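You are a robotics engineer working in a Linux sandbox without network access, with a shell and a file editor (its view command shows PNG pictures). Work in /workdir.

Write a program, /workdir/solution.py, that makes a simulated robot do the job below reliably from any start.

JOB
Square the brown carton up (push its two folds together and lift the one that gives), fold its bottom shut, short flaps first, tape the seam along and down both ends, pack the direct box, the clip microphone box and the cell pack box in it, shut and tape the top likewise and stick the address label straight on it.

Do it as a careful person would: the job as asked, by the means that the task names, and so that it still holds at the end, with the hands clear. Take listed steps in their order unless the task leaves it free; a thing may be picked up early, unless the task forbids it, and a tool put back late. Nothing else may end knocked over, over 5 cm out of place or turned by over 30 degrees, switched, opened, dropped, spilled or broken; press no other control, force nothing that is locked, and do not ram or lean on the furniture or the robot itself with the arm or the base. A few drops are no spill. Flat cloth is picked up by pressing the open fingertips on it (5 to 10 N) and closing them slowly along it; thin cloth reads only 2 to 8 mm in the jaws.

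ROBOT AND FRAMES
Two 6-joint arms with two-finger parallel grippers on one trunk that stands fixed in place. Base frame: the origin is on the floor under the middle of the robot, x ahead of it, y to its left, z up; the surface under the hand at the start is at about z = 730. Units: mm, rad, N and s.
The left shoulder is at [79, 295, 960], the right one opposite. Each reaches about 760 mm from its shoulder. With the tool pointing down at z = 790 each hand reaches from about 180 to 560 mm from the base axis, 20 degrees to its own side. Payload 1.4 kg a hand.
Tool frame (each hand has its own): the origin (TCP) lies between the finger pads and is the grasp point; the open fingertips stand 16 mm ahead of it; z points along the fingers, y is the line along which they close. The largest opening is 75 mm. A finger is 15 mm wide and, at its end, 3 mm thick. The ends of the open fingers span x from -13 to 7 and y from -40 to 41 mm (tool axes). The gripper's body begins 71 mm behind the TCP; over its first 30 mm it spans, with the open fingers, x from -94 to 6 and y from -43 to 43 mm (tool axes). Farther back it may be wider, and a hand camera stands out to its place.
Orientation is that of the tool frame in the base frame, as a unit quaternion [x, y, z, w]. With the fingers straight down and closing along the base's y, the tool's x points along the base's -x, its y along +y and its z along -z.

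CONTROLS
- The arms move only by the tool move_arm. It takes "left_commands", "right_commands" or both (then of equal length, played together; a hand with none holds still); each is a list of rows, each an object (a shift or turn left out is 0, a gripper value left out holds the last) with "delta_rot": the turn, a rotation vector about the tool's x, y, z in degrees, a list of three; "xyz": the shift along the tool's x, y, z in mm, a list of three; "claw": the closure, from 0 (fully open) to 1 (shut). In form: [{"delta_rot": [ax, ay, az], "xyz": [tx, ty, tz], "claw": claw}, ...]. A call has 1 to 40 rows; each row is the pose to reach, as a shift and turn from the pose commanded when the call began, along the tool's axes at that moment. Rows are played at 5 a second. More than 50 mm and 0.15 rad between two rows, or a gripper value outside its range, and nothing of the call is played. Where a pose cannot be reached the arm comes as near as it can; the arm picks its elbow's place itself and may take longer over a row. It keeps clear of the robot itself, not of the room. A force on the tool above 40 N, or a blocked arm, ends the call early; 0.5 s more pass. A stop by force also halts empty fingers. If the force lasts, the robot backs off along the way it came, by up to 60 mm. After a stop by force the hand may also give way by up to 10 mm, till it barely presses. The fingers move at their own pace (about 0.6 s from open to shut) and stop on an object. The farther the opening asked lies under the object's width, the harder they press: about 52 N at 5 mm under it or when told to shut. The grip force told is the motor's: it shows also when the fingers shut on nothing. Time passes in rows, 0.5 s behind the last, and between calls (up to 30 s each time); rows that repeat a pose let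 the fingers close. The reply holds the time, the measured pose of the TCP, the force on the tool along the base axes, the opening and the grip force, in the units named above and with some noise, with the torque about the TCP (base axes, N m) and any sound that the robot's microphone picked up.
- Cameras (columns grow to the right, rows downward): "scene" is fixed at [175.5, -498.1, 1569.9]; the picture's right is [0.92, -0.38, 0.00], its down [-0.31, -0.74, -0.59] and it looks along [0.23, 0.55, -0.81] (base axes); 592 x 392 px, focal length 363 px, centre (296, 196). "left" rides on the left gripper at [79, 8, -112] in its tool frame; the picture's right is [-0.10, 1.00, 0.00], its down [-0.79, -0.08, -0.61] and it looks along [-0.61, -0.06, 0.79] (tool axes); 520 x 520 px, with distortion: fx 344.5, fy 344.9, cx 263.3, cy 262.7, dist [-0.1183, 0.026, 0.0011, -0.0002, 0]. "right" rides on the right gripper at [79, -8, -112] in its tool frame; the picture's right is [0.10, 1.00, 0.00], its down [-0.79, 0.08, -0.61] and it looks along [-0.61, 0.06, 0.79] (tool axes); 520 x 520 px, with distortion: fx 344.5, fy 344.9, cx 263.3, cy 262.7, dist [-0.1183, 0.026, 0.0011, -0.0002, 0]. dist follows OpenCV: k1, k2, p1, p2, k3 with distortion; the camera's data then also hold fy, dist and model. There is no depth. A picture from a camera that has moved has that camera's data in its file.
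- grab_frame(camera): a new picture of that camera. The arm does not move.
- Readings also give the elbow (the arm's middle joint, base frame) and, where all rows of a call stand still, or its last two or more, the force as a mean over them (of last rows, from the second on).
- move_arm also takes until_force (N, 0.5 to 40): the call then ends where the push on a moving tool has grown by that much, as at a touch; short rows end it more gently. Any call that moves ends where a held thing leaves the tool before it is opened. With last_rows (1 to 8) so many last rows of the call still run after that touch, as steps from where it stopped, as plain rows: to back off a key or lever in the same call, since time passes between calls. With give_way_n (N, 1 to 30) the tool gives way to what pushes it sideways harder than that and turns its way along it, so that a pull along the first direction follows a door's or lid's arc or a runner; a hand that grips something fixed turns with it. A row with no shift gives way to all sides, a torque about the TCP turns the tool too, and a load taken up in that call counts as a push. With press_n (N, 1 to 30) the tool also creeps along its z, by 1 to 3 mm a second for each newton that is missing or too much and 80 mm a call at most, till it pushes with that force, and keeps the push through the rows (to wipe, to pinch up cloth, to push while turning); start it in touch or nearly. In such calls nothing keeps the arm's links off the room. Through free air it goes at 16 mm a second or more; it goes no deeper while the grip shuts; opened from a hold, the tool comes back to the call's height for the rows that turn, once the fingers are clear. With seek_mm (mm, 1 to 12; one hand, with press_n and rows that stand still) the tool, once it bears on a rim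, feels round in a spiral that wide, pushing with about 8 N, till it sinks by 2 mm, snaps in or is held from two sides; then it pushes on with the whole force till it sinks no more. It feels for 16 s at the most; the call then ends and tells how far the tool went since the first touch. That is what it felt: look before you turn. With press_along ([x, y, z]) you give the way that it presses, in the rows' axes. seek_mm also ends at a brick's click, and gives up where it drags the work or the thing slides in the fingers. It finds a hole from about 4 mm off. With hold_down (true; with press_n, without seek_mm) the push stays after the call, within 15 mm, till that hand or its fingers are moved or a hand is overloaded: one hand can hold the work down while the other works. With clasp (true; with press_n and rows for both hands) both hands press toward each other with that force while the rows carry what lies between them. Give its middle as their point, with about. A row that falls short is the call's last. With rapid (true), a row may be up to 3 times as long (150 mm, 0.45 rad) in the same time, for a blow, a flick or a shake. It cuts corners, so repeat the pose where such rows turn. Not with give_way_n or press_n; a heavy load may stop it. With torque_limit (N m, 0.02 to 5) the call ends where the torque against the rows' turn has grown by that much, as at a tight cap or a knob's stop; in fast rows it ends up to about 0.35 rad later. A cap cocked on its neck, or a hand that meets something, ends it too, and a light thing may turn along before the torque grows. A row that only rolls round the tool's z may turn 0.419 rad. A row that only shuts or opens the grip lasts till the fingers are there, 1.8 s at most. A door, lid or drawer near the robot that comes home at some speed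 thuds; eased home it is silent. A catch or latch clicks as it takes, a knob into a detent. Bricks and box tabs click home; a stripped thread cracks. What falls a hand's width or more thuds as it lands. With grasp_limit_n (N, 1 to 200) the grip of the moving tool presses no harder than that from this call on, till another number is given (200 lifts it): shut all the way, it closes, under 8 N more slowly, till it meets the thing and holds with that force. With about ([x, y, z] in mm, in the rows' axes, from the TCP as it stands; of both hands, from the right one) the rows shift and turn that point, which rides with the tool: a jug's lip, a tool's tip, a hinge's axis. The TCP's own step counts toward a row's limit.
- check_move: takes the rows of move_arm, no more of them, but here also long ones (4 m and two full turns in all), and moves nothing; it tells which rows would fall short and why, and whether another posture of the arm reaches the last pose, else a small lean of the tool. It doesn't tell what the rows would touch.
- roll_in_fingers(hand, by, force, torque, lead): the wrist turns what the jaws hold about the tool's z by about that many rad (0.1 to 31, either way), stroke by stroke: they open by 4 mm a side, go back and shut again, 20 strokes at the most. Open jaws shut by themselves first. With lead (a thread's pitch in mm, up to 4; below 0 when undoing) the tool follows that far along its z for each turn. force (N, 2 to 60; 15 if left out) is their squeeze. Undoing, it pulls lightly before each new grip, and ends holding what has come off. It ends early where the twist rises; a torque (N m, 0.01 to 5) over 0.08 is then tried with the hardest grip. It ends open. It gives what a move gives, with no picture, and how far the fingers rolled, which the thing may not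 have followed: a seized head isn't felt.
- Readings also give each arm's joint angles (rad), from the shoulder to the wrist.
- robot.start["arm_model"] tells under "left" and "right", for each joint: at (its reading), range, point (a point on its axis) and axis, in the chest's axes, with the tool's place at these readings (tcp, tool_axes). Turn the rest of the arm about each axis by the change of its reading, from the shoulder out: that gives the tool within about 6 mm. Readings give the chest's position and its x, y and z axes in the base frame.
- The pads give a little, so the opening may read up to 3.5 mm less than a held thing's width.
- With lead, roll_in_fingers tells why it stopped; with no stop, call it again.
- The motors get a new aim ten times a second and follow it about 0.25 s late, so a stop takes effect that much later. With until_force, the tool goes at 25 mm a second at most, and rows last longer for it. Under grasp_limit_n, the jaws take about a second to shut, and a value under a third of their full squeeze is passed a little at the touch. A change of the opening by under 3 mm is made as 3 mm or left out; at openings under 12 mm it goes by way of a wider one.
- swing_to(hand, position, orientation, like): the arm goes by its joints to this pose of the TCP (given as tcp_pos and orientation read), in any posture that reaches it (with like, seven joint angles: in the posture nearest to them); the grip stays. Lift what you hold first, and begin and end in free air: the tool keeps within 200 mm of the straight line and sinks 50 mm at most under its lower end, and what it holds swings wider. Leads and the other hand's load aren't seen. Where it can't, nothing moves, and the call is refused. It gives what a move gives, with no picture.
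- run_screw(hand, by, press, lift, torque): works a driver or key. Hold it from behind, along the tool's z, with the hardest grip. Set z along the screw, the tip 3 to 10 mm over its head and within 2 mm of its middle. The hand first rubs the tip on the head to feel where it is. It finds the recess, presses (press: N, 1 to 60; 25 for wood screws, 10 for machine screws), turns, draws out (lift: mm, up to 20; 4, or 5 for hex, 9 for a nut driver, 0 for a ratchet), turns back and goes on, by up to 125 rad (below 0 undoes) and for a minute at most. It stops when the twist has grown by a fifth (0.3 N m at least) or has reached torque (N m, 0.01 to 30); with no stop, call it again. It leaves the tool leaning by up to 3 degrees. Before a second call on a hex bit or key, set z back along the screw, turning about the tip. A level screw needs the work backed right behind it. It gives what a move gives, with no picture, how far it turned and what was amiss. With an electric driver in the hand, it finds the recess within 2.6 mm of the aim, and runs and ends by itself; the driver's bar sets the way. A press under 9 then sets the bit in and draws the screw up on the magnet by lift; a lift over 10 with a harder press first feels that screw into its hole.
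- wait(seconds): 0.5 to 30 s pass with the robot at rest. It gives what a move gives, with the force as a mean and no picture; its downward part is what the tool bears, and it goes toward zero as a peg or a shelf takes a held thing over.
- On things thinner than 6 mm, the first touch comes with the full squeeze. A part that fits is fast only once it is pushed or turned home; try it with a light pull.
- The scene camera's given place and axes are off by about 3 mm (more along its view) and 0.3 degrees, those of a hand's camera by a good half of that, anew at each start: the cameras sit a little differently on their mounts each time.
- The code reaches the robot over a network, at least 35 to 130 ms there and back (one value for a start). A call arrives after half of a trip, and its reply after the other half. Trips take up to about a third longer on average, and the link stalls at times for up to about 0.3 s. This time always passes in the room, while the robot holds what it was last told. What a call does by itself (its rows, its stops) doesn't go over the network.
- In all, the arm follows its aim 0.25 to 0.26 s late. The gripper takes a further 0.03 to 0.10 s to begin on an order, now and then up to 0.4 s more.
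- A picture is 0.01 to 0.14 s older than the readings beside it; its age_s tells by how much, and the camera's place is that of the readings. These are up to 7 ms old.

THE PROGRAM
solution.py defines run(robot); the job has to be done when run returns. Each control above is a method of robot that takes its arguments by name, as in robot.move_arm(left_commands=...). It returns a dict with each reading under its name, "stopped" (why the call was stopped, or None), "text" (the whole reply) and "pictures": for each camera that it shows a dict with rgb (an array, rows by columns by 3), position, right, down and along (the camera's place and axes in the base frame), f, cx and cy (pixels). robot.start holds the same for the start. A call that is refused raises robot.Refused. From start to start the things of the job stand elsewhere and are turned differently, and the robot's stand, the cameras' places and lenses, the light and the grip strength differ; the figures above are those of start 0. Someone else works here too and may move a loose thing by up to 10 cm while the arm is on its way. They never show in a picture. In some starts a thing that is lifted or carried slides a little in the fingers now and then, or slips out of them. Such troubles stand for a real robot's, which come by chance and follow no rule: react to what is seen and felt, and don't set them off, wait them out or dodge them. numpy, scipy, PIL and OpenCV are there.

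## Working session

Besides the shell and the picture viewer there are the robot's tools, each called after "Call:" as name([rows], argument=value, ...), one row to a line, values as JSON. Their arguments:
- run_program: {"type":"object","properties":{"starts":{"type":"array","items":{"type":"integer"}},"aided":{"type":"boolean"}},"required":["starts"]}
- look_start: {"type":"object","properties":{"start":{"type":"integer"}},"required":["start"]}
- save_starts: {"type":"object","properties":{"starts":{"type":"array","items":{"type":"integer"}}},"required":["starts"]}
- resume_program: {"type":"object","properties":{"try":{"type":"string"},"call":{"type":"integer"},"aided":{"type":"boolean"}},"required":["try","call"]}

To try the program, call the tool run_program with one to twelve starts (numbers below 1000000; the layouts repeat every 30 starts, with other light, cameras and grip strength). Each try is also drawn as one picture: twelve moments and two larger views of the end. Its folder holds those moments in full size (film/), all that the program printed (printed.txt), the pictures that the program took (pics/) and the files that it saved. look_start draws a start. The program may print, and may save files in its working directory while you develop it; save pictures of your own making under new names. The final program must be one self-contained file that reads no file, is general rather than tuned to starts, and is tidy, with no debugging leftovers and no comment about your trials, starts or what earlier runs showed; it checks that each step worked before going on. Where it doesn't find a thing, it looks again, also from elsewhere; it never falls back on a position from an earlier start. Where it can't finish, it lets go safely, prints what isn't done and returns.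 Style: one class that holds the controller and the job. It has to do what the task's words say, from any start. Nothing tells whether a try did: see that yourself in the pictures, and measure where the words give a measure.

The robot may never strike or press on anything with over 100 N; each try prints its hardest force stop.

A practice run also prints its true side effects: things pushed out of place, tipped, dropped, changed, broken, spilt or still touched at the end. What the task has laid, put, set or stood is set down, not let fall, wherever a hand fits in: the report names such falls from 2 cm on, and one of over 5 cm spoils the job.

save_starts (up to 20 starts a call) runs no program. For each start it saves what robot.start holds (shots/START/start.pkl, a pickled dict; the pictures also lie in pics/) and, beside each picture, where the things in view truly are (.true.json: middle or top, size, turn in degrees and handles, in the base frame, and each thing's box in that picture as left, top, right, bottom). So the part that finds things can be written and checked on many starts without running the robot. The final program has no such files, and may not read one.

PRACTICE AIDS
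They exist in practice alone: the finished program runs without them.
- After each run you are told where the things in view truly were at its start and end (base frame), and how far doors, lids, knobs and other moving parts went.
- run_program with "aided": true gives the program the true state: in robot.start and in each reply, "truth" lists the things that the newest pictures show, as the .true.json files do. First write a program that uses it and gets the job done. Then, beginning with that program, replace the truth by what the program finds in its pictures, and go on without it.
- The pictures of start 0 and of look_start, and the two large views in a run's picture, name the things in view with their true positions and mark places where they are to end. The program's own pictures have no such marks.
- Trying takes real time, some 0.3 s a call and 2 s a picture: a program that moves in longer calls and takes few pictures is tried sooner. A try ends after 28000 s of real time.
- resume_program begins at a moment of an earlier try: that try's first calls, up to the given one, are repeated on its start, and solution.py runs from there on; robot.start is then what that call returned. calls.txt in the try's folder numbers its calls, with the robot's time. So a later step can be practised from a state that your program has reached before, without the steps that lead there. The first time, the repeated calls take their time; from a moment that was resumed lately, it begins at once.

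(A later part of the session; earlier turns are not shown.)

Call:
run_program(starts=[118,100,102,104,105,107,108,109], aided=true)

```text
start 118: the program crashed; ended at 166 s after 72 calls; force stops 0; side effects: none; picture: runs/099_start118/film.png
truly, at the start (base frame, mm): brown carton middle [438.0, -36.0, 732.0], turned -90.0 degrees; direct box middle [417.0, 293.0, 748.0], turned 174.0 degrees; brown carton inside top [393.0, -36.0, 803.0], turned -90.0 degrees; clip microphone box middle [318.0, 138.0, 746.0], turned 94.0 degrees; cell pack box middle [456.0, 139.0, 745.0], turned 41.0 degrees; address label middle [621.0, 154.0, 805.0], turned -90.0 degrees; brown carton front bottom flap middle [352.0, -36.0, 732.0], turned to 0.0 degrees (shut 90.0, open 0.0); brown carton left bottom flap middle [356.0, -6.0, 738.0], turned to 0.0 degrees (shut 90.0, open 0.0); brown carton back bottom flap middle [352.0, -176.0, 741.0], turned to 0.0 degrees (shut 90.0, open 0.0); brown carton left wall middle [438.0, -6.0, 738.0], turned to 2.0 degrees (shut 90.0, open 0.0); brown carton back wall middle [438.0, -176.0, 741.0], turned to 178.0 degrees (shut 90.0, open 0.0); brown carton left top flap middle [520.0, -6.0, 738.0], turned to 0.0 degrees (shut 90.0, open 0.0); brown carton front top flap middle [524.0, -36.0, 732.0], turned to 0.0 degrees (shut 90.0, open 0.0); brown carton back top flap middle [524.0, -176.0, 741.0], turned to 0.0 degrees (shut 90.0, open 0.0); label feeder middle [659.0, 154.0, 767.0], turned -90.0 degrees; blue tape gun middle [462.0, -422.0, 759.0], turned 10.0 degrees
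truly, at the end (base frame, mm): direct box middle [417.0, 293.0, 748.0], turned 174.0 degrees; brown carton inside top [393.0, -36.0, 803.0], turned -90.0 degrees; clip microphone box middle [318.0, 138.0, 746.0], turned 94.0 degrees; cell pack box middle [456.0, 139.0, 745.0], turned 41.0 degrees; address label middle [621.0, 154.0, 805.0], turned -90.0 degrees; blue tape gun middle [493.0, -490.0, 759.0], turned 120.0 degrees; brown carton back wall middle [438.0, -176.0, 741.0], turned to 178.0 degrees (shut 90.0, open 0.0); brown carton back bottom flap middle [352.0, -176.0, 741.0], turned to 0.0 degrees (shut 90.0, open 0.0); brown carton back top flap middle [524.0, -176.0, 741.0], turned to 0.0 degrees (shut 90.0, open 0.0)
truly, parts that move: brown carton front bottom flap turns from 90 (shut) to 0 (open) degrees: 0 at the start, 0 to 0 on the way, 0 at the end; brown carton left bottom flap turns from 90 (shut) to 0 (open) degrees: 0 at the start, 0 to 0 on the way, 0 at the end; brown carton back bottom flap turns from 90 (shut) to 0 (open) degrees: 0 at the start, 0 to 0 on the way, 0 at the end; brown carton left wall turns from 90 (shut) to 0 (open) degrees: 2 at the start, 2 to 2 on the way, 2 at the end; brown carton back wall turns from 90 (shut) to 0 (open) degrees: 178 at the start, 178 to 178 on the way, 178 at the end; brown carton left top flap turns from 90 (shut) to 0 (open) degrees: 0 at the start, 0 to 0 on the way, 0 at the end; brown carton front top flap turns from 90 (shut) to 0 (open) degrees: 0 at the start, 0 to 0 on the way, 0 at the end; brown carton back top flap turns from 90 (shut) to 0 (open) degrees: 0 at the start, 0 to 0 on the way, 0 at the end
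Traceback (most recent call last):
  File "solution.py", line 2774, in run
    d.follow('right', way[:-1] + [prev + frac * (way[-1] - prev)], hold=0)
    ~~~~~~~~^^^^^^^^^^^^^^^^^^^^^^^^^^^^^^^^^^^^^^^^^^^^^^^^^^^^^^^^^^^^^^
  File "solution.py", line 841, in follow
    self.play({hand: postures}, None if width is None else {hand: width}, hold)
    ~~~~~~~~~^^^^^^^^^^^^^^^^^^^^^^^^^^^^^^^^^^^^^^^^^^^^^^^^^^^^^^^^^^^^^^^^^^
  File "solution.py", line 777, in play
    raise RuntimeError(f'a move was stopped: {stopped}')
RuntimeError: a move was stopped: stopped in row 11 (right hand): the held thing left the tool; the commanded pose is now the measured one

start 100: the program crashed; ended at 172 s after 76 calls; force stops 0; side effects: none; picture: runs/099_start100/film.png
truly, at the start (base frame, mm): brown carton middle [427.0, -242.0, 732.0], turned -19.0 degrees; direct box middle [379.0, -25.0, 748.0], turned 11.0 degrees; brown carton inside top [413.0, -284.0, 803.0], turned -19.0 degrees; clip microphone box middle [342.0, 203.0, 746.0], turned -67.0 degrees; cell pack box middle [592.0, -77.0, 745.0], turned -14.0 degrees; address label middle [647.0, 62.0, 805.0], turned -100.0 degrees; brown carton left wall middle [399.0, -232.0, 738.0], turned to 2.0 degrees (shut 90.0, open 0.0); brown carton left bottom flap middle [372.0, -310.0, 738.0], turned to 0.0 degrees (shut 90.0, open 0.0); brown carton front bottom flap middle [399.0, -324.0, 732.0], turned to 0.0 degrees (shut 90.0, open 0.0); brown carton left top flap middle [426.0, -154.0, 738.0], turned to 0.0 degrees (shut 90.0, open 0.0); brown carton front top flap middle [455.0, -160.0, 732.0], turned to 0.0 degrees (shut 90.0, open 0.0); brown carton back wall middle [560.0, -287.0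, 741.0], turned to 178.0 degrees (shut 90.0, open 0.0); brown carton back bottom flap middle [532.0, -369.0, 741.0], turned to 0.0 degrees (shut 90.0, open 0.0); brown carton back top flap middle [588.0, -206.0, 741.0], turned to 0.0 degrees (shut 90.0, open 0.0)
truly, at the end (base frame, mm): brown carton middle [427.0, -242.0, 732.0], turned -19.0 degrees; direct box middle [379.0, -25.0, 748.0], turned 11.0 degrees; clip microphone box middle [342.0, 203.0, 746.0], turned -67.0 degrees; cell pack box middle [592.0, -77.0, 745.0], turned -14.0 degrees; address label middle [647.0, 62.0, 805.0], turned -100.0 degrees; blue tape gun middle [607.0, -498.0, 779.0], turned 179.0 degrees; brown carton back bottom flap middle [532.0, -369.0, 741.0], turned to 0.0 degrees (shut 90.0, open 0.0); brown carton front bottom flap middle [399.0, -324.0, 732.0], turned to 0.0 degrees (shut 90.0, open 0.0); brown carton left bottom flap middle [372.0, -310.0, 738.0], turned to 0.0 degrees (shut 90.0, open 0.0); brown carton back wall middle [560.0, -287.0, 741.0], turned to 178.0 degrees (shut 90.0, open 0.0); brown carton left wall middle [399.0, -232.0, 738.0], turned to 2.0 degrees (shut 90.0, open 0.0); brown carton back top flap middle [588.0, -206.0, 741.0], turned to 0.0 degrees (shut 90.0, open 0.0); brown carton front top flap middle [455.0, -160.0, 732.0], turned to 0.0 degrees (shut 90.0, open 0.0); carton leaflet middle [792.0, -274.0, 863.0], turned -93.0 degrees; brown carton left top flap middle [426.0, -154.0, 738.0], turned to 0.0 degrees (shut 90.0, open 0.0)
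truly, parts that move: brown carton left wall turns from 90 (shut) to 0 (open) degrees: 2 at the start, 2 to 2 on the way, 2 at the end; brown carton left bottom flap turns from 90 (shut) to 0 (open) degrees: 0 at the start, 0 to 0 on the way, 0 at the end; brown carton front bottom flap turns from 90 (shut) to 0 (open) degrees: 0 at the start, 0 to 0 on the way, 0 at the end; brown carton left top flap turns from 90 (shut) to 0 (open) degrees: 0 at the start, 0 to 0 on the way, 0 at the end; brown carton front top flap turns from 90 (shut) to 0 (open) degrees: 0 at the start, 0 to 0 on the way, 0 at the end; brown carton back wall turns from 90 (shut) to 0 (open) degrees: 178 at the start, 178 to 178 on the way, 178 at the end; brown carton back bottom flap turns from 90 (shut) to 0 (open) degrees: 0 at the start, 0 to 0 on the way, 0 at the end; brown carton back top flap turns from 90 (shut) to 0 (open) degrees: 0 at the start, 0 to 0 on the way, 0 at the end
Traceback (most recent call last):
  File "solution.py", line 2774, in run
    d.follow('right', way[:-1] + [prev + frac * (way[-1] - prev)], hold=0)
    ~~~~~~~~^^^^^^^^^^^^^^^^^^^^^^^^^^^^^^^^^^^^^^^^^^^^^^^^^^^^^^^^^^^^^^
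  File "solution.py", line 841, in follow
    self.play({hand: postures}, None if width is None else {hand: width}, hold)
    ~~~~~~~~~^^^^^^^^^^^^^^^^^^^^^^^^^^^^^^^^^^^^^^^^^^^^^^^^^^^^^^^^^^^^^^^^^^
  File "solution.py", line 777, in play
    raise RuntimeError(f'a move was stopped: {stopped}')
RuntimeError: a move was stopped: stopped in row 18 (right hand): the held thing left the tool; the commanded pose is now the measured one

start 102: the program ran to its end; ended at 174 s after 79 calls; force stops 0; side effects: none; picture: runs/099_start102/film.png
truly, at the start (base frame, mm): brown carton middle [331.0, -172.0, 732.0], turned -83.0 degrees; direct box middle [403.0, 186.0, 748.0], turned 135.0 degrees; brown carton inside top [286.0, -177.0, 803.0], turned -83.0 degrees; clip microphone box middle [284.0, 18.0, 746.0], turned 63.0 degrees; cell pack box middle [593.0, -21.0, 745.0], turned 50.0 degrees; address label middle [514.0, 127.0, 805.0], turned -106.0 degrees; brown carton left wall middle [327.0, -142.0, 738.0], turned to 2.0 degrees (shut 90.0, open 0.0); brown carton back wall middle [348.0, -311.0, 741.0], turned to 178.0 degrees (shut 90.0, open 0.0); brown carton front bottom flap middle [245.0, -182.0, 732.0], turned to 0.0 degrees (shut 90.0, open 0.0); brown carton left bottom flap middle [245.0, -152.0, 738.0], turned to 0.0 degrees (shut 90.0, open 0.0); brown carton front top flap middle [416.0, -161.0, 732.0], turned to 0.0 degrees (shut 90.0, open 0.0); brown carton back bottom flap middle [262.0, -321.0, 741.0], turned to 0.0 degrees (shut 90.0, open 0.0); brown carton left top flap middle [409.0, -132.0, 738.0], turned to 0.0 degrees (shut 90.0, open 0.0); brown carton back top flap middle [434.0, -300.0, 741.0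], turned to 0.0 degrees (shut 90.0, open 0.0); blue tape gun middle [403.0, -539.0, 759.0], turned -4.0 degrees; carton leaflet middle [737.0, -307.0, 863.0], turned -92.0 degrees
truly, at the end (base frame, mm): brown carton middle [331.0, -172.0, 732.0], turned -83.0 degrees; direct box middle [403.0, 186.0, 748.0], turned 135.0 degrees; brown carton inside top [286.0, -177.0, 803.0], turned -83.0 degrees; clip microphone box middle [284.0, 18.0, 746.0], turned 63.0 degrees; cell pack box middle [593.0, -21.0, 745.0], turned 50.0 degrees; address label middle [514.0, 127.0, 805.0], turned -106.0 degrees; blue tape gun middle [301.0, -671.0, 757.0], turned 146.0 degrees; brown carton back bottom flap middle [262.0, -321.0, 741.0], turned to 0.0 degrees (shut 90.0, open 0.0)
truly, parts that move: brown carton left wall turns from 90 (shut) to 0 (open) degrees: 2 at the start, 2 to 2 on the way, 2 at the end; brown carton back wall turns from 90 (shut) to 0 (open) degrees: 178 at the start, 178 to 178 on the way, 178 at the end; brown carton front bottom flap turns from 90 (shut) to 0 (open) degrees: 0 at the start, 0 to 0 on the way, 0 at the end; brown carton left bottom flap turns from 90 (shut) to 0 (open) degrees: 0 at the start, 0 to 0 on the way, 0 at the end; brown carton front top flap turns from 90 (shut) to 0 (open) degrees: 0 at the start, 0 to 0 on the way, 0 at the end; brown carton back bottom flap turns from 90 (shut) to 0 (open) degrees: 0 at the start, 0 to 0 on the way, 0 at the end; brown carton left top flap turns from 90 (shut) to 0 (open) degrees: 0 at the start, 0 to 0 on the way, 0 at the end; brown carton back top flap turns from 90 (shut) to 0 (open) degrees: 0 at the start, 0 to 0 on the way, 0 at the end

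start 104: the program ran to its end; ended at 292 s after 134 calls; force stops 0; side effects: none; picture: runs/099_start104/film.png
truly, at the start (base frame, mm): brown carton middle [376.0, -62.0, 732.0], turned -36.0 degrees; direct box middle [387.0, 261.0, 748.0], turned 39.0 degrees; brown carton inside top [350.0, -98.0, 803.0], turned -36.0 degrees; clip microphone box middle [261.0, 229.0, 746.0], turned -52.0 degrees; cell pack box middle [443.0, 138.0, 745.0], turned -87.0 degrees; address label middle [562.0, 114.0, 805.0], turned -75.0 degrees; brown carton left bottom flap middle [303.0, -111.0, 738.0], turned to 0.0 degrees (shut 90.0, open 0.0); brown carton left wall middle [352.0, -45.0, 738.0], turned to 2.0 degrees (shut 90.0, open 0.0); brown carton front bottom flap middle [325.0, -132.0, 732.0], turned to 0.0 degrees (shut 90.0, open 0.0); brown carton left top flap middle [400.0, 22.0, 738.0], turned to 0.0 degrees (shut 90.0, open 0.0); brown carton front top flap middle [427.0, 7.0, 732.0], turned to 0.0 degrees (shut 90.0, open 0.0); label feeder middle [598.0, 124.0, 767.0], turned -75.0 degrees; brown carton back bottom flap middle [439.0, -214.0, 741.0], turned to 0.0 degrees (shut 90.0, open 0.0); brown carton back wall middle [489.0, -145.0, 741.0], turned to 178.0 degrees (shut 90.0, open 0.0); brown carton back top flap middle [540.0, -75.0, 741.0], turned to 0.0 degrees (shut 90.0, open 0.0); blue tape gun middle [408.0, -405.0, 759.0], turned 0.0 degrees
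truly, at the end (base frame, mm): direct box middle [387.0, 261.0, 748.0], turned 39.0 degrees; brown carton inside top [354.0, -94.0, 804.0], turned -30.0 degrees; clip microphone box middle [261.0, 229.0, 746.0], turned -52.0 degrees; cell pack box middle [443.0, 138.0, 745.0], turned -87.0 degrees; address label middle [562.0, 114.0, 805.0], turned -75.0 degrees; blue tape gun middle [429.0, -482.0, 817.0], turned 84.0 degrees
truly, parts that move: brown carton left bottom flap turns from 90 (shut) to 0 (open) degrees: 0 at the start, 0 to 0 on the way, 0 at the end; brown carton left wall turns from 90 (shut) to 0 (open) degrees: 2 at the start, 2 to 2 on the way, 2 at the end; brown carton front bottom flap turns from 90 (shut) to 0 (open) degrees: 0 at the start, 0 to 0.1 on the way, 0.1 at the end; brown carton left top flap turns from 90 (shut) to 0 (open) degrees: 0 at the start, 0 to 0 on the way, 0 at the end; brown carton front top flap turns from 90 (shut) to 0 (open) degrees: 0 at the start, 0 to 0.1 on the way, 0.1 at the end; brown carton back bottom flap turns from 90 (shut) to 0 (open) degrees: 0 at the start, 0 to 0.7 on the way, 0.7 at the end; brown carton back wall turns from 90 (shut) to 0 (open) degrees: 178 at the start, 178 to 178 on the way, 178 at the end; brown carton back top flap turns from 90 (shut) to 0 (open) degrees: 0 at the start, 0 to 0 on the way, 0 at the end

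start 105: the program ran to its end; ended at 465 s after 217 calls; force stops 0; side effects: none; picture: runs/099_start105/film.png
truly, at the start (base frame, mm): brown carton middle [516.0, -152.0, 732.0], turned -77.0 degrees; direct box middle [584.0, 73.0, 748.0], turned -145.0 degrees; brown carton inside top [473.0, -162.0, 803.0], turned -77.0 degrees; clip microphone box middle [397.0, 187.0, 746.0], turned 59.0 degrees; cell pack box middle [550.0, 212.0, 745.0], turned -114.0 degrees; address label middle [696.0, 101.0, 805.0], turned -87.0 degrees; brown carton left bottom flap middle [429.0, -142.0, 738.0], turned to 0.0 degrees (shut 90.0, open 0.0); brown carton front bottom flap middle [432.0, -172.0, 732.0], turned to 0.0 degrees (shut 90.0, open 0.0); brown carton left wall middle [510.0, -123.0, 738.0], turned to 2.0 degrees (shut 90.0, open 0.0); brown carton back bottom flap middle [464.0, -308.0, 741.0], turned to 0.0 degrees (shut 90.0, open 0.0); brown carton left top flap middle [590.0, -105.0, 738.0], turned to 0.0 degrees (shut 90.0, open 0.0); brown carton front top flap middle [601.0, -133.0, 732.0], turned to 0.0 degrees (shut 90.0, open 0.0); brown carton back wall middle [548.0, -289.0, 741.0], turned to 178.0 degrees (shut 90.0, open 0.0); brown carton back top flap middle [632.0, -269.0, 741.0], turned to 0.0 degrees (shut 90.0, open 0.0)
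truly, at the end (base frame, mm): direct box middle [587.0, 87.0, 748.0], turned -152.0 degrees; brown carton inside top [503.0, -49.0, 803.0], turned -104.0 degrees; clip microphone box middle [397.0, 187.0, 746.0], turned 59.0 degrees; cell pack box middle [550.0, 212.0, 745.0], turned -114.0 degrees; address label middle [696.0, 101.0, 805.0], turned -87.0 degrees
truly, parts that move: brown carton left bottom flap turns from 90 (shut) to 0 (open) degrees: 0 at the start, 0 to 0.1 on the way, 0.1 at the end; brown carton front bottom flap turns from 90 (shut) to 0 (open) degrees: 0 at the start, 0 to 0.2 on the way, 0.2 at the end; brown carton left wall turns from 90 (shut) to 0 (open) degrees: 2 at the start, 2 to 2 on the way, 2 at the end; brown carton back bottom flap turns from 90 (shut) to 0 (open) degrees: 0 at the start, 0 to 0.3 on the way, 0.3 at the end; brown carton left top flap turns from 90 (shut) to 0 (open) degrees: 0 at the start, 0 to 0.1 on the way, 0.1 at the end; brown carton front top flap turns from 90 (shut) to 0 (open) degrees: 0 at the start, 0 to 0 on the way, -0 at the end; brown carton back wall turns from 90 (shut) to 0 (open) degrees: 178 at the start, 178 to 178 on the way, 178 at the end; brown carton back top flap turns from 90 (shut) to 0 (open) degrees: 0 at the start, 0 to 0 on the way, 0 at the end

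start 107: the program ran to its end; ended at 155 s after 62 calls; force stops 0; side effects: none; picture: runs/099_start107/film.png
truly, at the start (base frame, mm): brown carton middle [397.0, -239.0, 732.0], turned -6.0 degrees; direct box middle [473.0, 82.0, 748.0], turned 82.0 degrees; brown carton inside top [392.0, -284.0, 803.0], turned -6.0 degrees; clip microphone box middle [375.0, 55.0, 746.0], turned 99.0 degrees; cell pack box middle [451.0, -54.0, 745.0], turned -3.0 degrees; address label middle [571.0, 57.0, 805.0], turned -86.0 degrees; brown carton left wall middle [367.0, -236.0, 738.0], turned to 2.0 degrees (shut 90.0, open 0.0); brown carton left bottom flap middle [358.0, -318.0, 738.0], turned to 0.0 degrees (shut 90.0, open 0.0); brown carton left top flap middle [377.0, -154.0, 738.0], turned to 0.0 degrees (shut 90.0, open 0.0); brown carton front bottom flap middle [388.0, -325.0, 732.0], turned to 0.0 degrees (shut 90.0, open 0.0); brown carton front top flap middle [407.0, -153.0, 732.0], turned to 0.0 degrees (shut 90.0, open 0.0); brown carton back wall middle [536.0, -255.0, 741.0], turned to 178.0 degrees (shut 90.0, open 0.0); brown carton back bottom flap middle [527.0, -341.0, 741.0], turned to 0.0 degrees (shut 90.0, open 0.0); brown carton back top flap middle [546.0, -169.0, 741.0], turned to 0.0 degrees (shut 90.0, open 0.0); blue tape gun middle [494.0, -592.0, 759.0], turned 29.0 degrees
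truly, at the end (base frame, mm): direct box middle [473.0, 82.0, 748.0], turned 82.0 degrees; brown carton inside top [392.0, -284.0, 803.0], turned -6.0 degrees; clip microphone box middle [375.0, 55.0, 746.0], turned 99.0 degrees; cell pack box middle [451.0, -54.0, 745.0], turned -3.0 degrees; address label middle [571.0, 57.0, 805.0], turned -86.0 degrees; blue tape gun middle [310.0, -632.0, 757.0], turned 92.0 degrees
truly, parts that move: brown carton left wall turns from 90 (shut) to 0 (open) degrees: 2 at the start, 2 to 2 on the way, 2 at the end; brown carton left bottom flap turns from 90 (shut) to 0 (open) degrees: 0 at the start, 0 to 0 on the way, 0 at the end; brown carton left top flap turns from 90 (shut) to 0 (open) degrees: 0 at the start, 0 to 0 on the way, 0 at the end; brown carton front bottom flap turns from 90 (shut) to 0 (open) degrees: 0 at the start, 0 to 0 on the way, 0 at the end; brown carton front top flap turns from 90 (shut) to 0 (open) degrees: 0 at the start, 0 to 0 on the way, 0 at the end; brown carton back wall turns from 90 (shut) to 0 (open) degrees: 178 at the start, 178 to 178 on the way, 178 at the end; brown carton back bottom flap turns from 90 (shut) to 0 (open) degrees: 0 at the start, 0 to 0 on the way, 0 at the end; brown carton back top flap turns from 90 (shut) to 0 (open) degrees: 0 at the start, 0 to 0 on the way, 0 at the end

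start 108: the program ran to its end; ended at 182 s after 80 calls; force stops 0; side effects: none; picture: runs/099_start108/film.png
truly, at the start (base frame, mm): brown carton middle [435.0, -209.0, 732.0], turned -76.0 degrees; direct box middle [402.0, -9.0, 748.0], turned 173.0 degrees; brown carton inside top [392.0, -220.0, 803.0], turned -76.0 degrees; clip microphone box middle [413.0, 102.0, 746.0], turned 113.0 degrees; cell pack box middle [528.0, 62.0, 745.0], turned 106.0 degrees; address label middle [671.0, 33.0, 805.0], turned -111.0 degrees; brown carton left bottom flap middle [348.0, -200.0, 738.0], turned to 0.0 degrees (shut 90.0, open 0.0); brown carton front bottom flap middle [351.0, -230.0, 732.0], turned to 0.0 degrees (shut 90.0, open 0.0); brown carton left wall middle [428.0, -180.0, 738.0], turned to 2.0 degrees (shut 90.0, open 0.0); brown carton back bottom flap middle [385.0, -366.0, 741.0], turned to 0.0 degrees (shut 90.0, open 0.0); brown carton left top flap middle [508.0, -160.0, 738.0], turned to 0.0 degrees (shut 90.0, open 0.0); brown carton front top flap middle [519.0, -188.0, 732.0], turned to 0.0 degrees (shut 90.0, open 0.0); brown carton back wall middle [469.0, -345.0, 741.0], turned to 178.0 degrees (shut 90.0, open 0.0); brown carton back top flap middle [553.0, -324.0, 741.0], turned to 0.0 degrees (shut 90.0, open 0.0)
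truly, at the end (base frame, mm): brown carton middle [435.0, -193.0, 732.0], turned -78.0 degrees; direct box middle [402.0, -9.0, 748.0], turned 173.0 degrees; brown carton inside top [392.0, -202.0, 803.0], turned -78.0 degrees; clip microphone box middle [413.0, 102.0, 746.0], turned 113.0 degrees; cell pack box middle [528.0, 62.0, 745.0], turned 106.0 degrees; address label middle [671.0, 33.0, 805.0], turned -111.0 degrees
truly, parts that move: brown carton left bottom flap turns from 90 (shut) to 0 (open) degrees: 0 at the start, 0 to 0.1 on the way, 0.1 at the end; brown carton front bottom flap turns from 90 (shut) to 0 (open) degrees: 0 at the start, 0 to 0.1 on the way, 0.1 at the end; brown carton left wall turns from 90 (shut) to 0 (open) degrees: 2 at the start, 2 to 2 on the way, 2 at the end; brown carton back bottom flap turns from 90 (shut) to 0 (open) degrees: 0 at the start, 0 to 0.2 on the way, 0.2 at the end; brown carton left top flap turns from 90 (shut) to 0 (open) degrees: 0 at the start, 0 to 0.1 on the way, 0.1 at the end; brown carton front top flap turns from 90 (shut) to 0 (open) degrees: 0 at the start, 0 to 0 on the way, 0 at the end; brown carton back wall turns from 90 (shut) to 0 (open) degrees: 178 at the start, 178 to 178 on the way, 178 at the end; brown carton back top flap turns from 90 (shut) to 0 (open) degrees: 0 at the start, 0 to 0.1 on the way, 0.1 at the end

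start 109: the program ran to its end; ended at 201 s after 85 calls; force stops 0; side effects: none; picture: runs/099_start109/film.png
truly, at the start (base frame, mm): brown carton middle [470.0, -167.0, 732.0], turned -74.0 degrees; direct box middle [503.0, 94.0, 748.0], turned 171.0 degrees; brown carton inside top [427.0, -179.0, 803.0], turned -74.0 degrees; clip microphone box middle [401.0, 42.0, 746.0], turned 97.0 degrees; cell pack box middle [650.0, 32.0, 745.0], turned -141.0 degrees; address label middle [745.0, 45.0, 805.0], turned -94.0 degrees; brown carton left bottom flap middle [382.0, -161.0, 738.0], turned to 0.0 degrees (shut 90.0, open 0.0); brown carton front bottom flap middle [387.0, -191.0, 732.0], turned to 0.0 degrees (shut 90.0, open 0.0); brown carton back bottom flap middle [425.0, -325.0, 741.0], turned to 0.0 degrees (shut 90.0, open 0.0); brown carton left wall middle [461.0, -138.0, 738.0], turned to 2.0 degrees (shut 90.0, open 0.0); brown carton back wall middle [508.0, -301.0, 741.0], turned to 178.0 degrees (shut 90.0, open 0.0); brown carton left top flap middle [541.0, -115.0, 738.0], turned to 0.0 degrees (shut 90.0, open 0.0); brown carton front top flap middle [553.0, -143.0, 732.0], turned to 0.0 degrees (shut 90.0, open 0.0); brown carton back top flap middle [591.0, -277.0, 741.0], turned to 0.0 degrees (shut 90.0, open 0.0)
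truly, at the end (base frame, mm): brown carton middle [473.0, -161.0, 732.0], turned -75.0 degrees; direct box middle [503.0, 94.0, 748.0], turned 171.0 degrees; brown carton inside top [430.0, -173.0, 804.0], turned -75.0 degrees; clip microphone box middle [401.0, 42.0, 746.0], turned 97.0 degrees; cell pack box middle [650.0, 32.0, 745.0], turned -141.0 degrees; address label middle [745.0, 45.0, 805.0], turned -94.0 degrees; blue tape gun middle [364.0, -650.0, 757.0], turned 83.0 degrees
truly, parts that move: brown carton left bottom flap turns from 90 (shut) to 0 (open) degrees: 0 at the start, 0 to 0.2 on the way, 0.2 at the end; brown carton front bottom flap turns from 90 (shut) to 0 (open) degrees: 0 at the start, -0.1 to 0 on the way, -0.1 at the end; brown carton back bottom flap turns from 90 (shut) to 0 (open) degrees: 0 at the start, 0 to 0.6 on the way, 0.6 at the end; brown carton left wall turns from 90 (shut) to 0 (open) degrees: 2 at the start, 2 to 2 on the way, 2 at the end; brown carton back wall turns from 90 (shut) to 0 (open) degrees: 178 at the start, 178 to 178 on the way, 178 at the end; brown carton left top flap turns from 90 (shut) to 0 (open) degrees: 0 at the start, 0 to 0.1 on the way, 0.1 at the end; brown carton front top flap turns from 90 (shut) to 0 (open) degrees: 0 at the start, 0 to 0.3 on the way, 0.3 at the end; brown carton back top flap turns from 90 (shut) to 0 (open) degrees: 0 at the start, 0 to 0 on the way, 0 at the end
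```

```bash
cd /workdir; wc -l src/*.py; for d in runs/099_*; do echo == $d; grep -a "DROP" $d/log.txt | cut -c1-400; ls $d | grep -v '^v[0-9]' | tr '\n' ' '; echo; done
```

```text
   305 src/a_geometry.py
    99 src/a_pictures.py
   136 src/a_poses.py
   368 src/b_motion.py
   439 src/c_vision.py
   170 src/d_stations.py
   413 src/e_handling.py
   314 src/f_carton.py
   121 src/g_tape.py
   204 src/h_pack.py
    81 src/i_work.py
     4 src/z_run.py
  2654 total
== runs/099_start100
calls.txt film film.png log.txt pics printed.txt solution.py start.pkl 
== runs/099_start102
[174] DROP 0.89 z851 views 31 32 (442 -510 759) {'centre': [301.0, -671.0, 757.0], 'yaw': 146.0, 'tilt': 176, 'foot_top_z': [717.0, 798.0], 'handles': [[368.0, -737.0, 751.0]]}
calls.txt ck_d0.pkl film film.png log.txt pics printed.txt solution.py start.pkl 
== runs/099_start104
[192] DROP 0.80 z783 views 31 33 (432 -507 759) {'centre': [540.0, -392.0, 759.0], 'yaw': 141.0, 'tilt': 0, 'foot_top_z': [730.0, 788.0], 'handles': [[624.0, -437.0, 759.0]]}
[292] DROP 0.96 z851 views 46 48 (436 -502 759) {'centre': [429.0, -482.0, 817.0], 'yaw': 84.0, 'tilt': 90, 'foot_top_z': [661.0, 973.0], 'handles': [[425.0, -531.0, 898.0]]}
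calls.txt ck_d0.pkl ck_d1.pkl film film.png log.txt pics printed.txt solution.py start.pkl 
== runs/099_start105
[183] DROP 0.92 z851 views 31 32 (445 -504 759) {'centre': [599.0, -551.0, 759.0], 'yaw': 89.0, 'tilt': 0, 'foot_top_z': [730.0, 788.0], 'handles': [[615.0, -645.0, 759.0]]}
[323] DROP 0.78 z783 views 53 55 (456 -517 759) {'centre': [586.0, -411.0, 763.0], 'yaw': 157.0, 'tilt': 6, 'foot_top_z': [720.0, 806.0], 'handles': [[679.0, -431.0, 759.0]]}
[464] DROP 0.95 z783 views 73 75 (442 -503 759) {'centre': [463.0, -543.0, 779.0], 'yaw': 84.0, 'tilt': 90, 'foot_top_z': [666.0, 893.0], 'handles': [[452.0, -636.0, 762.0]]}
calls.txt ck_d0.pkl ck_d1.pkl ck_d2.pkl film film.png log.txt pics printed.txt solution.py start.pkl 
== runs/099_start107
[155] DROP 0.88 z851 views 25 26 (450 -508 759) {'centre': [310.0, -632.0, 757.0], 'yaw': 92.0, 'tilt': 176, 'foot_top_z': [717.0, 798.0], 'handles': [[296.0, -726.0, 751.0]]}
calls.txt ck_d0.pkl film film.png log.txt pics printed.txt solution.py start.pkl 
== runs/099_start108
[182] DROP 0.79 z783 views 31 32 (461 -521 759) {'centre': [565.0, -492.0, 779.0], 'yaw': 163.0, 'tilt': 90, 'foot_top_z': [666.0, 893.0], 'handles': [[654.0, -519.0, 762.0]]}
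calls.txt ck_d0.pkl film film.png log.txt pics printed.txt solution.py start.pkl 
== runs/099_start109
[201] DROP 0.87 z851 views 31 33 (451 -509 759) {'centre': [364.0, -650.0, 757.0], 'yaw': 83.0, 'tilt': 174, 'foot_top_z': [711.0, 802.0], 'handles': [[335.0, -740.0, 748.0]]}
calls.txt ck_d0.pkl film film.png log.txt pics printed.txt solution.py start.pkl 
== runs/099_start118
calls.txt film film.png log.txt pics printed.txt solution.py start.pkl 
```

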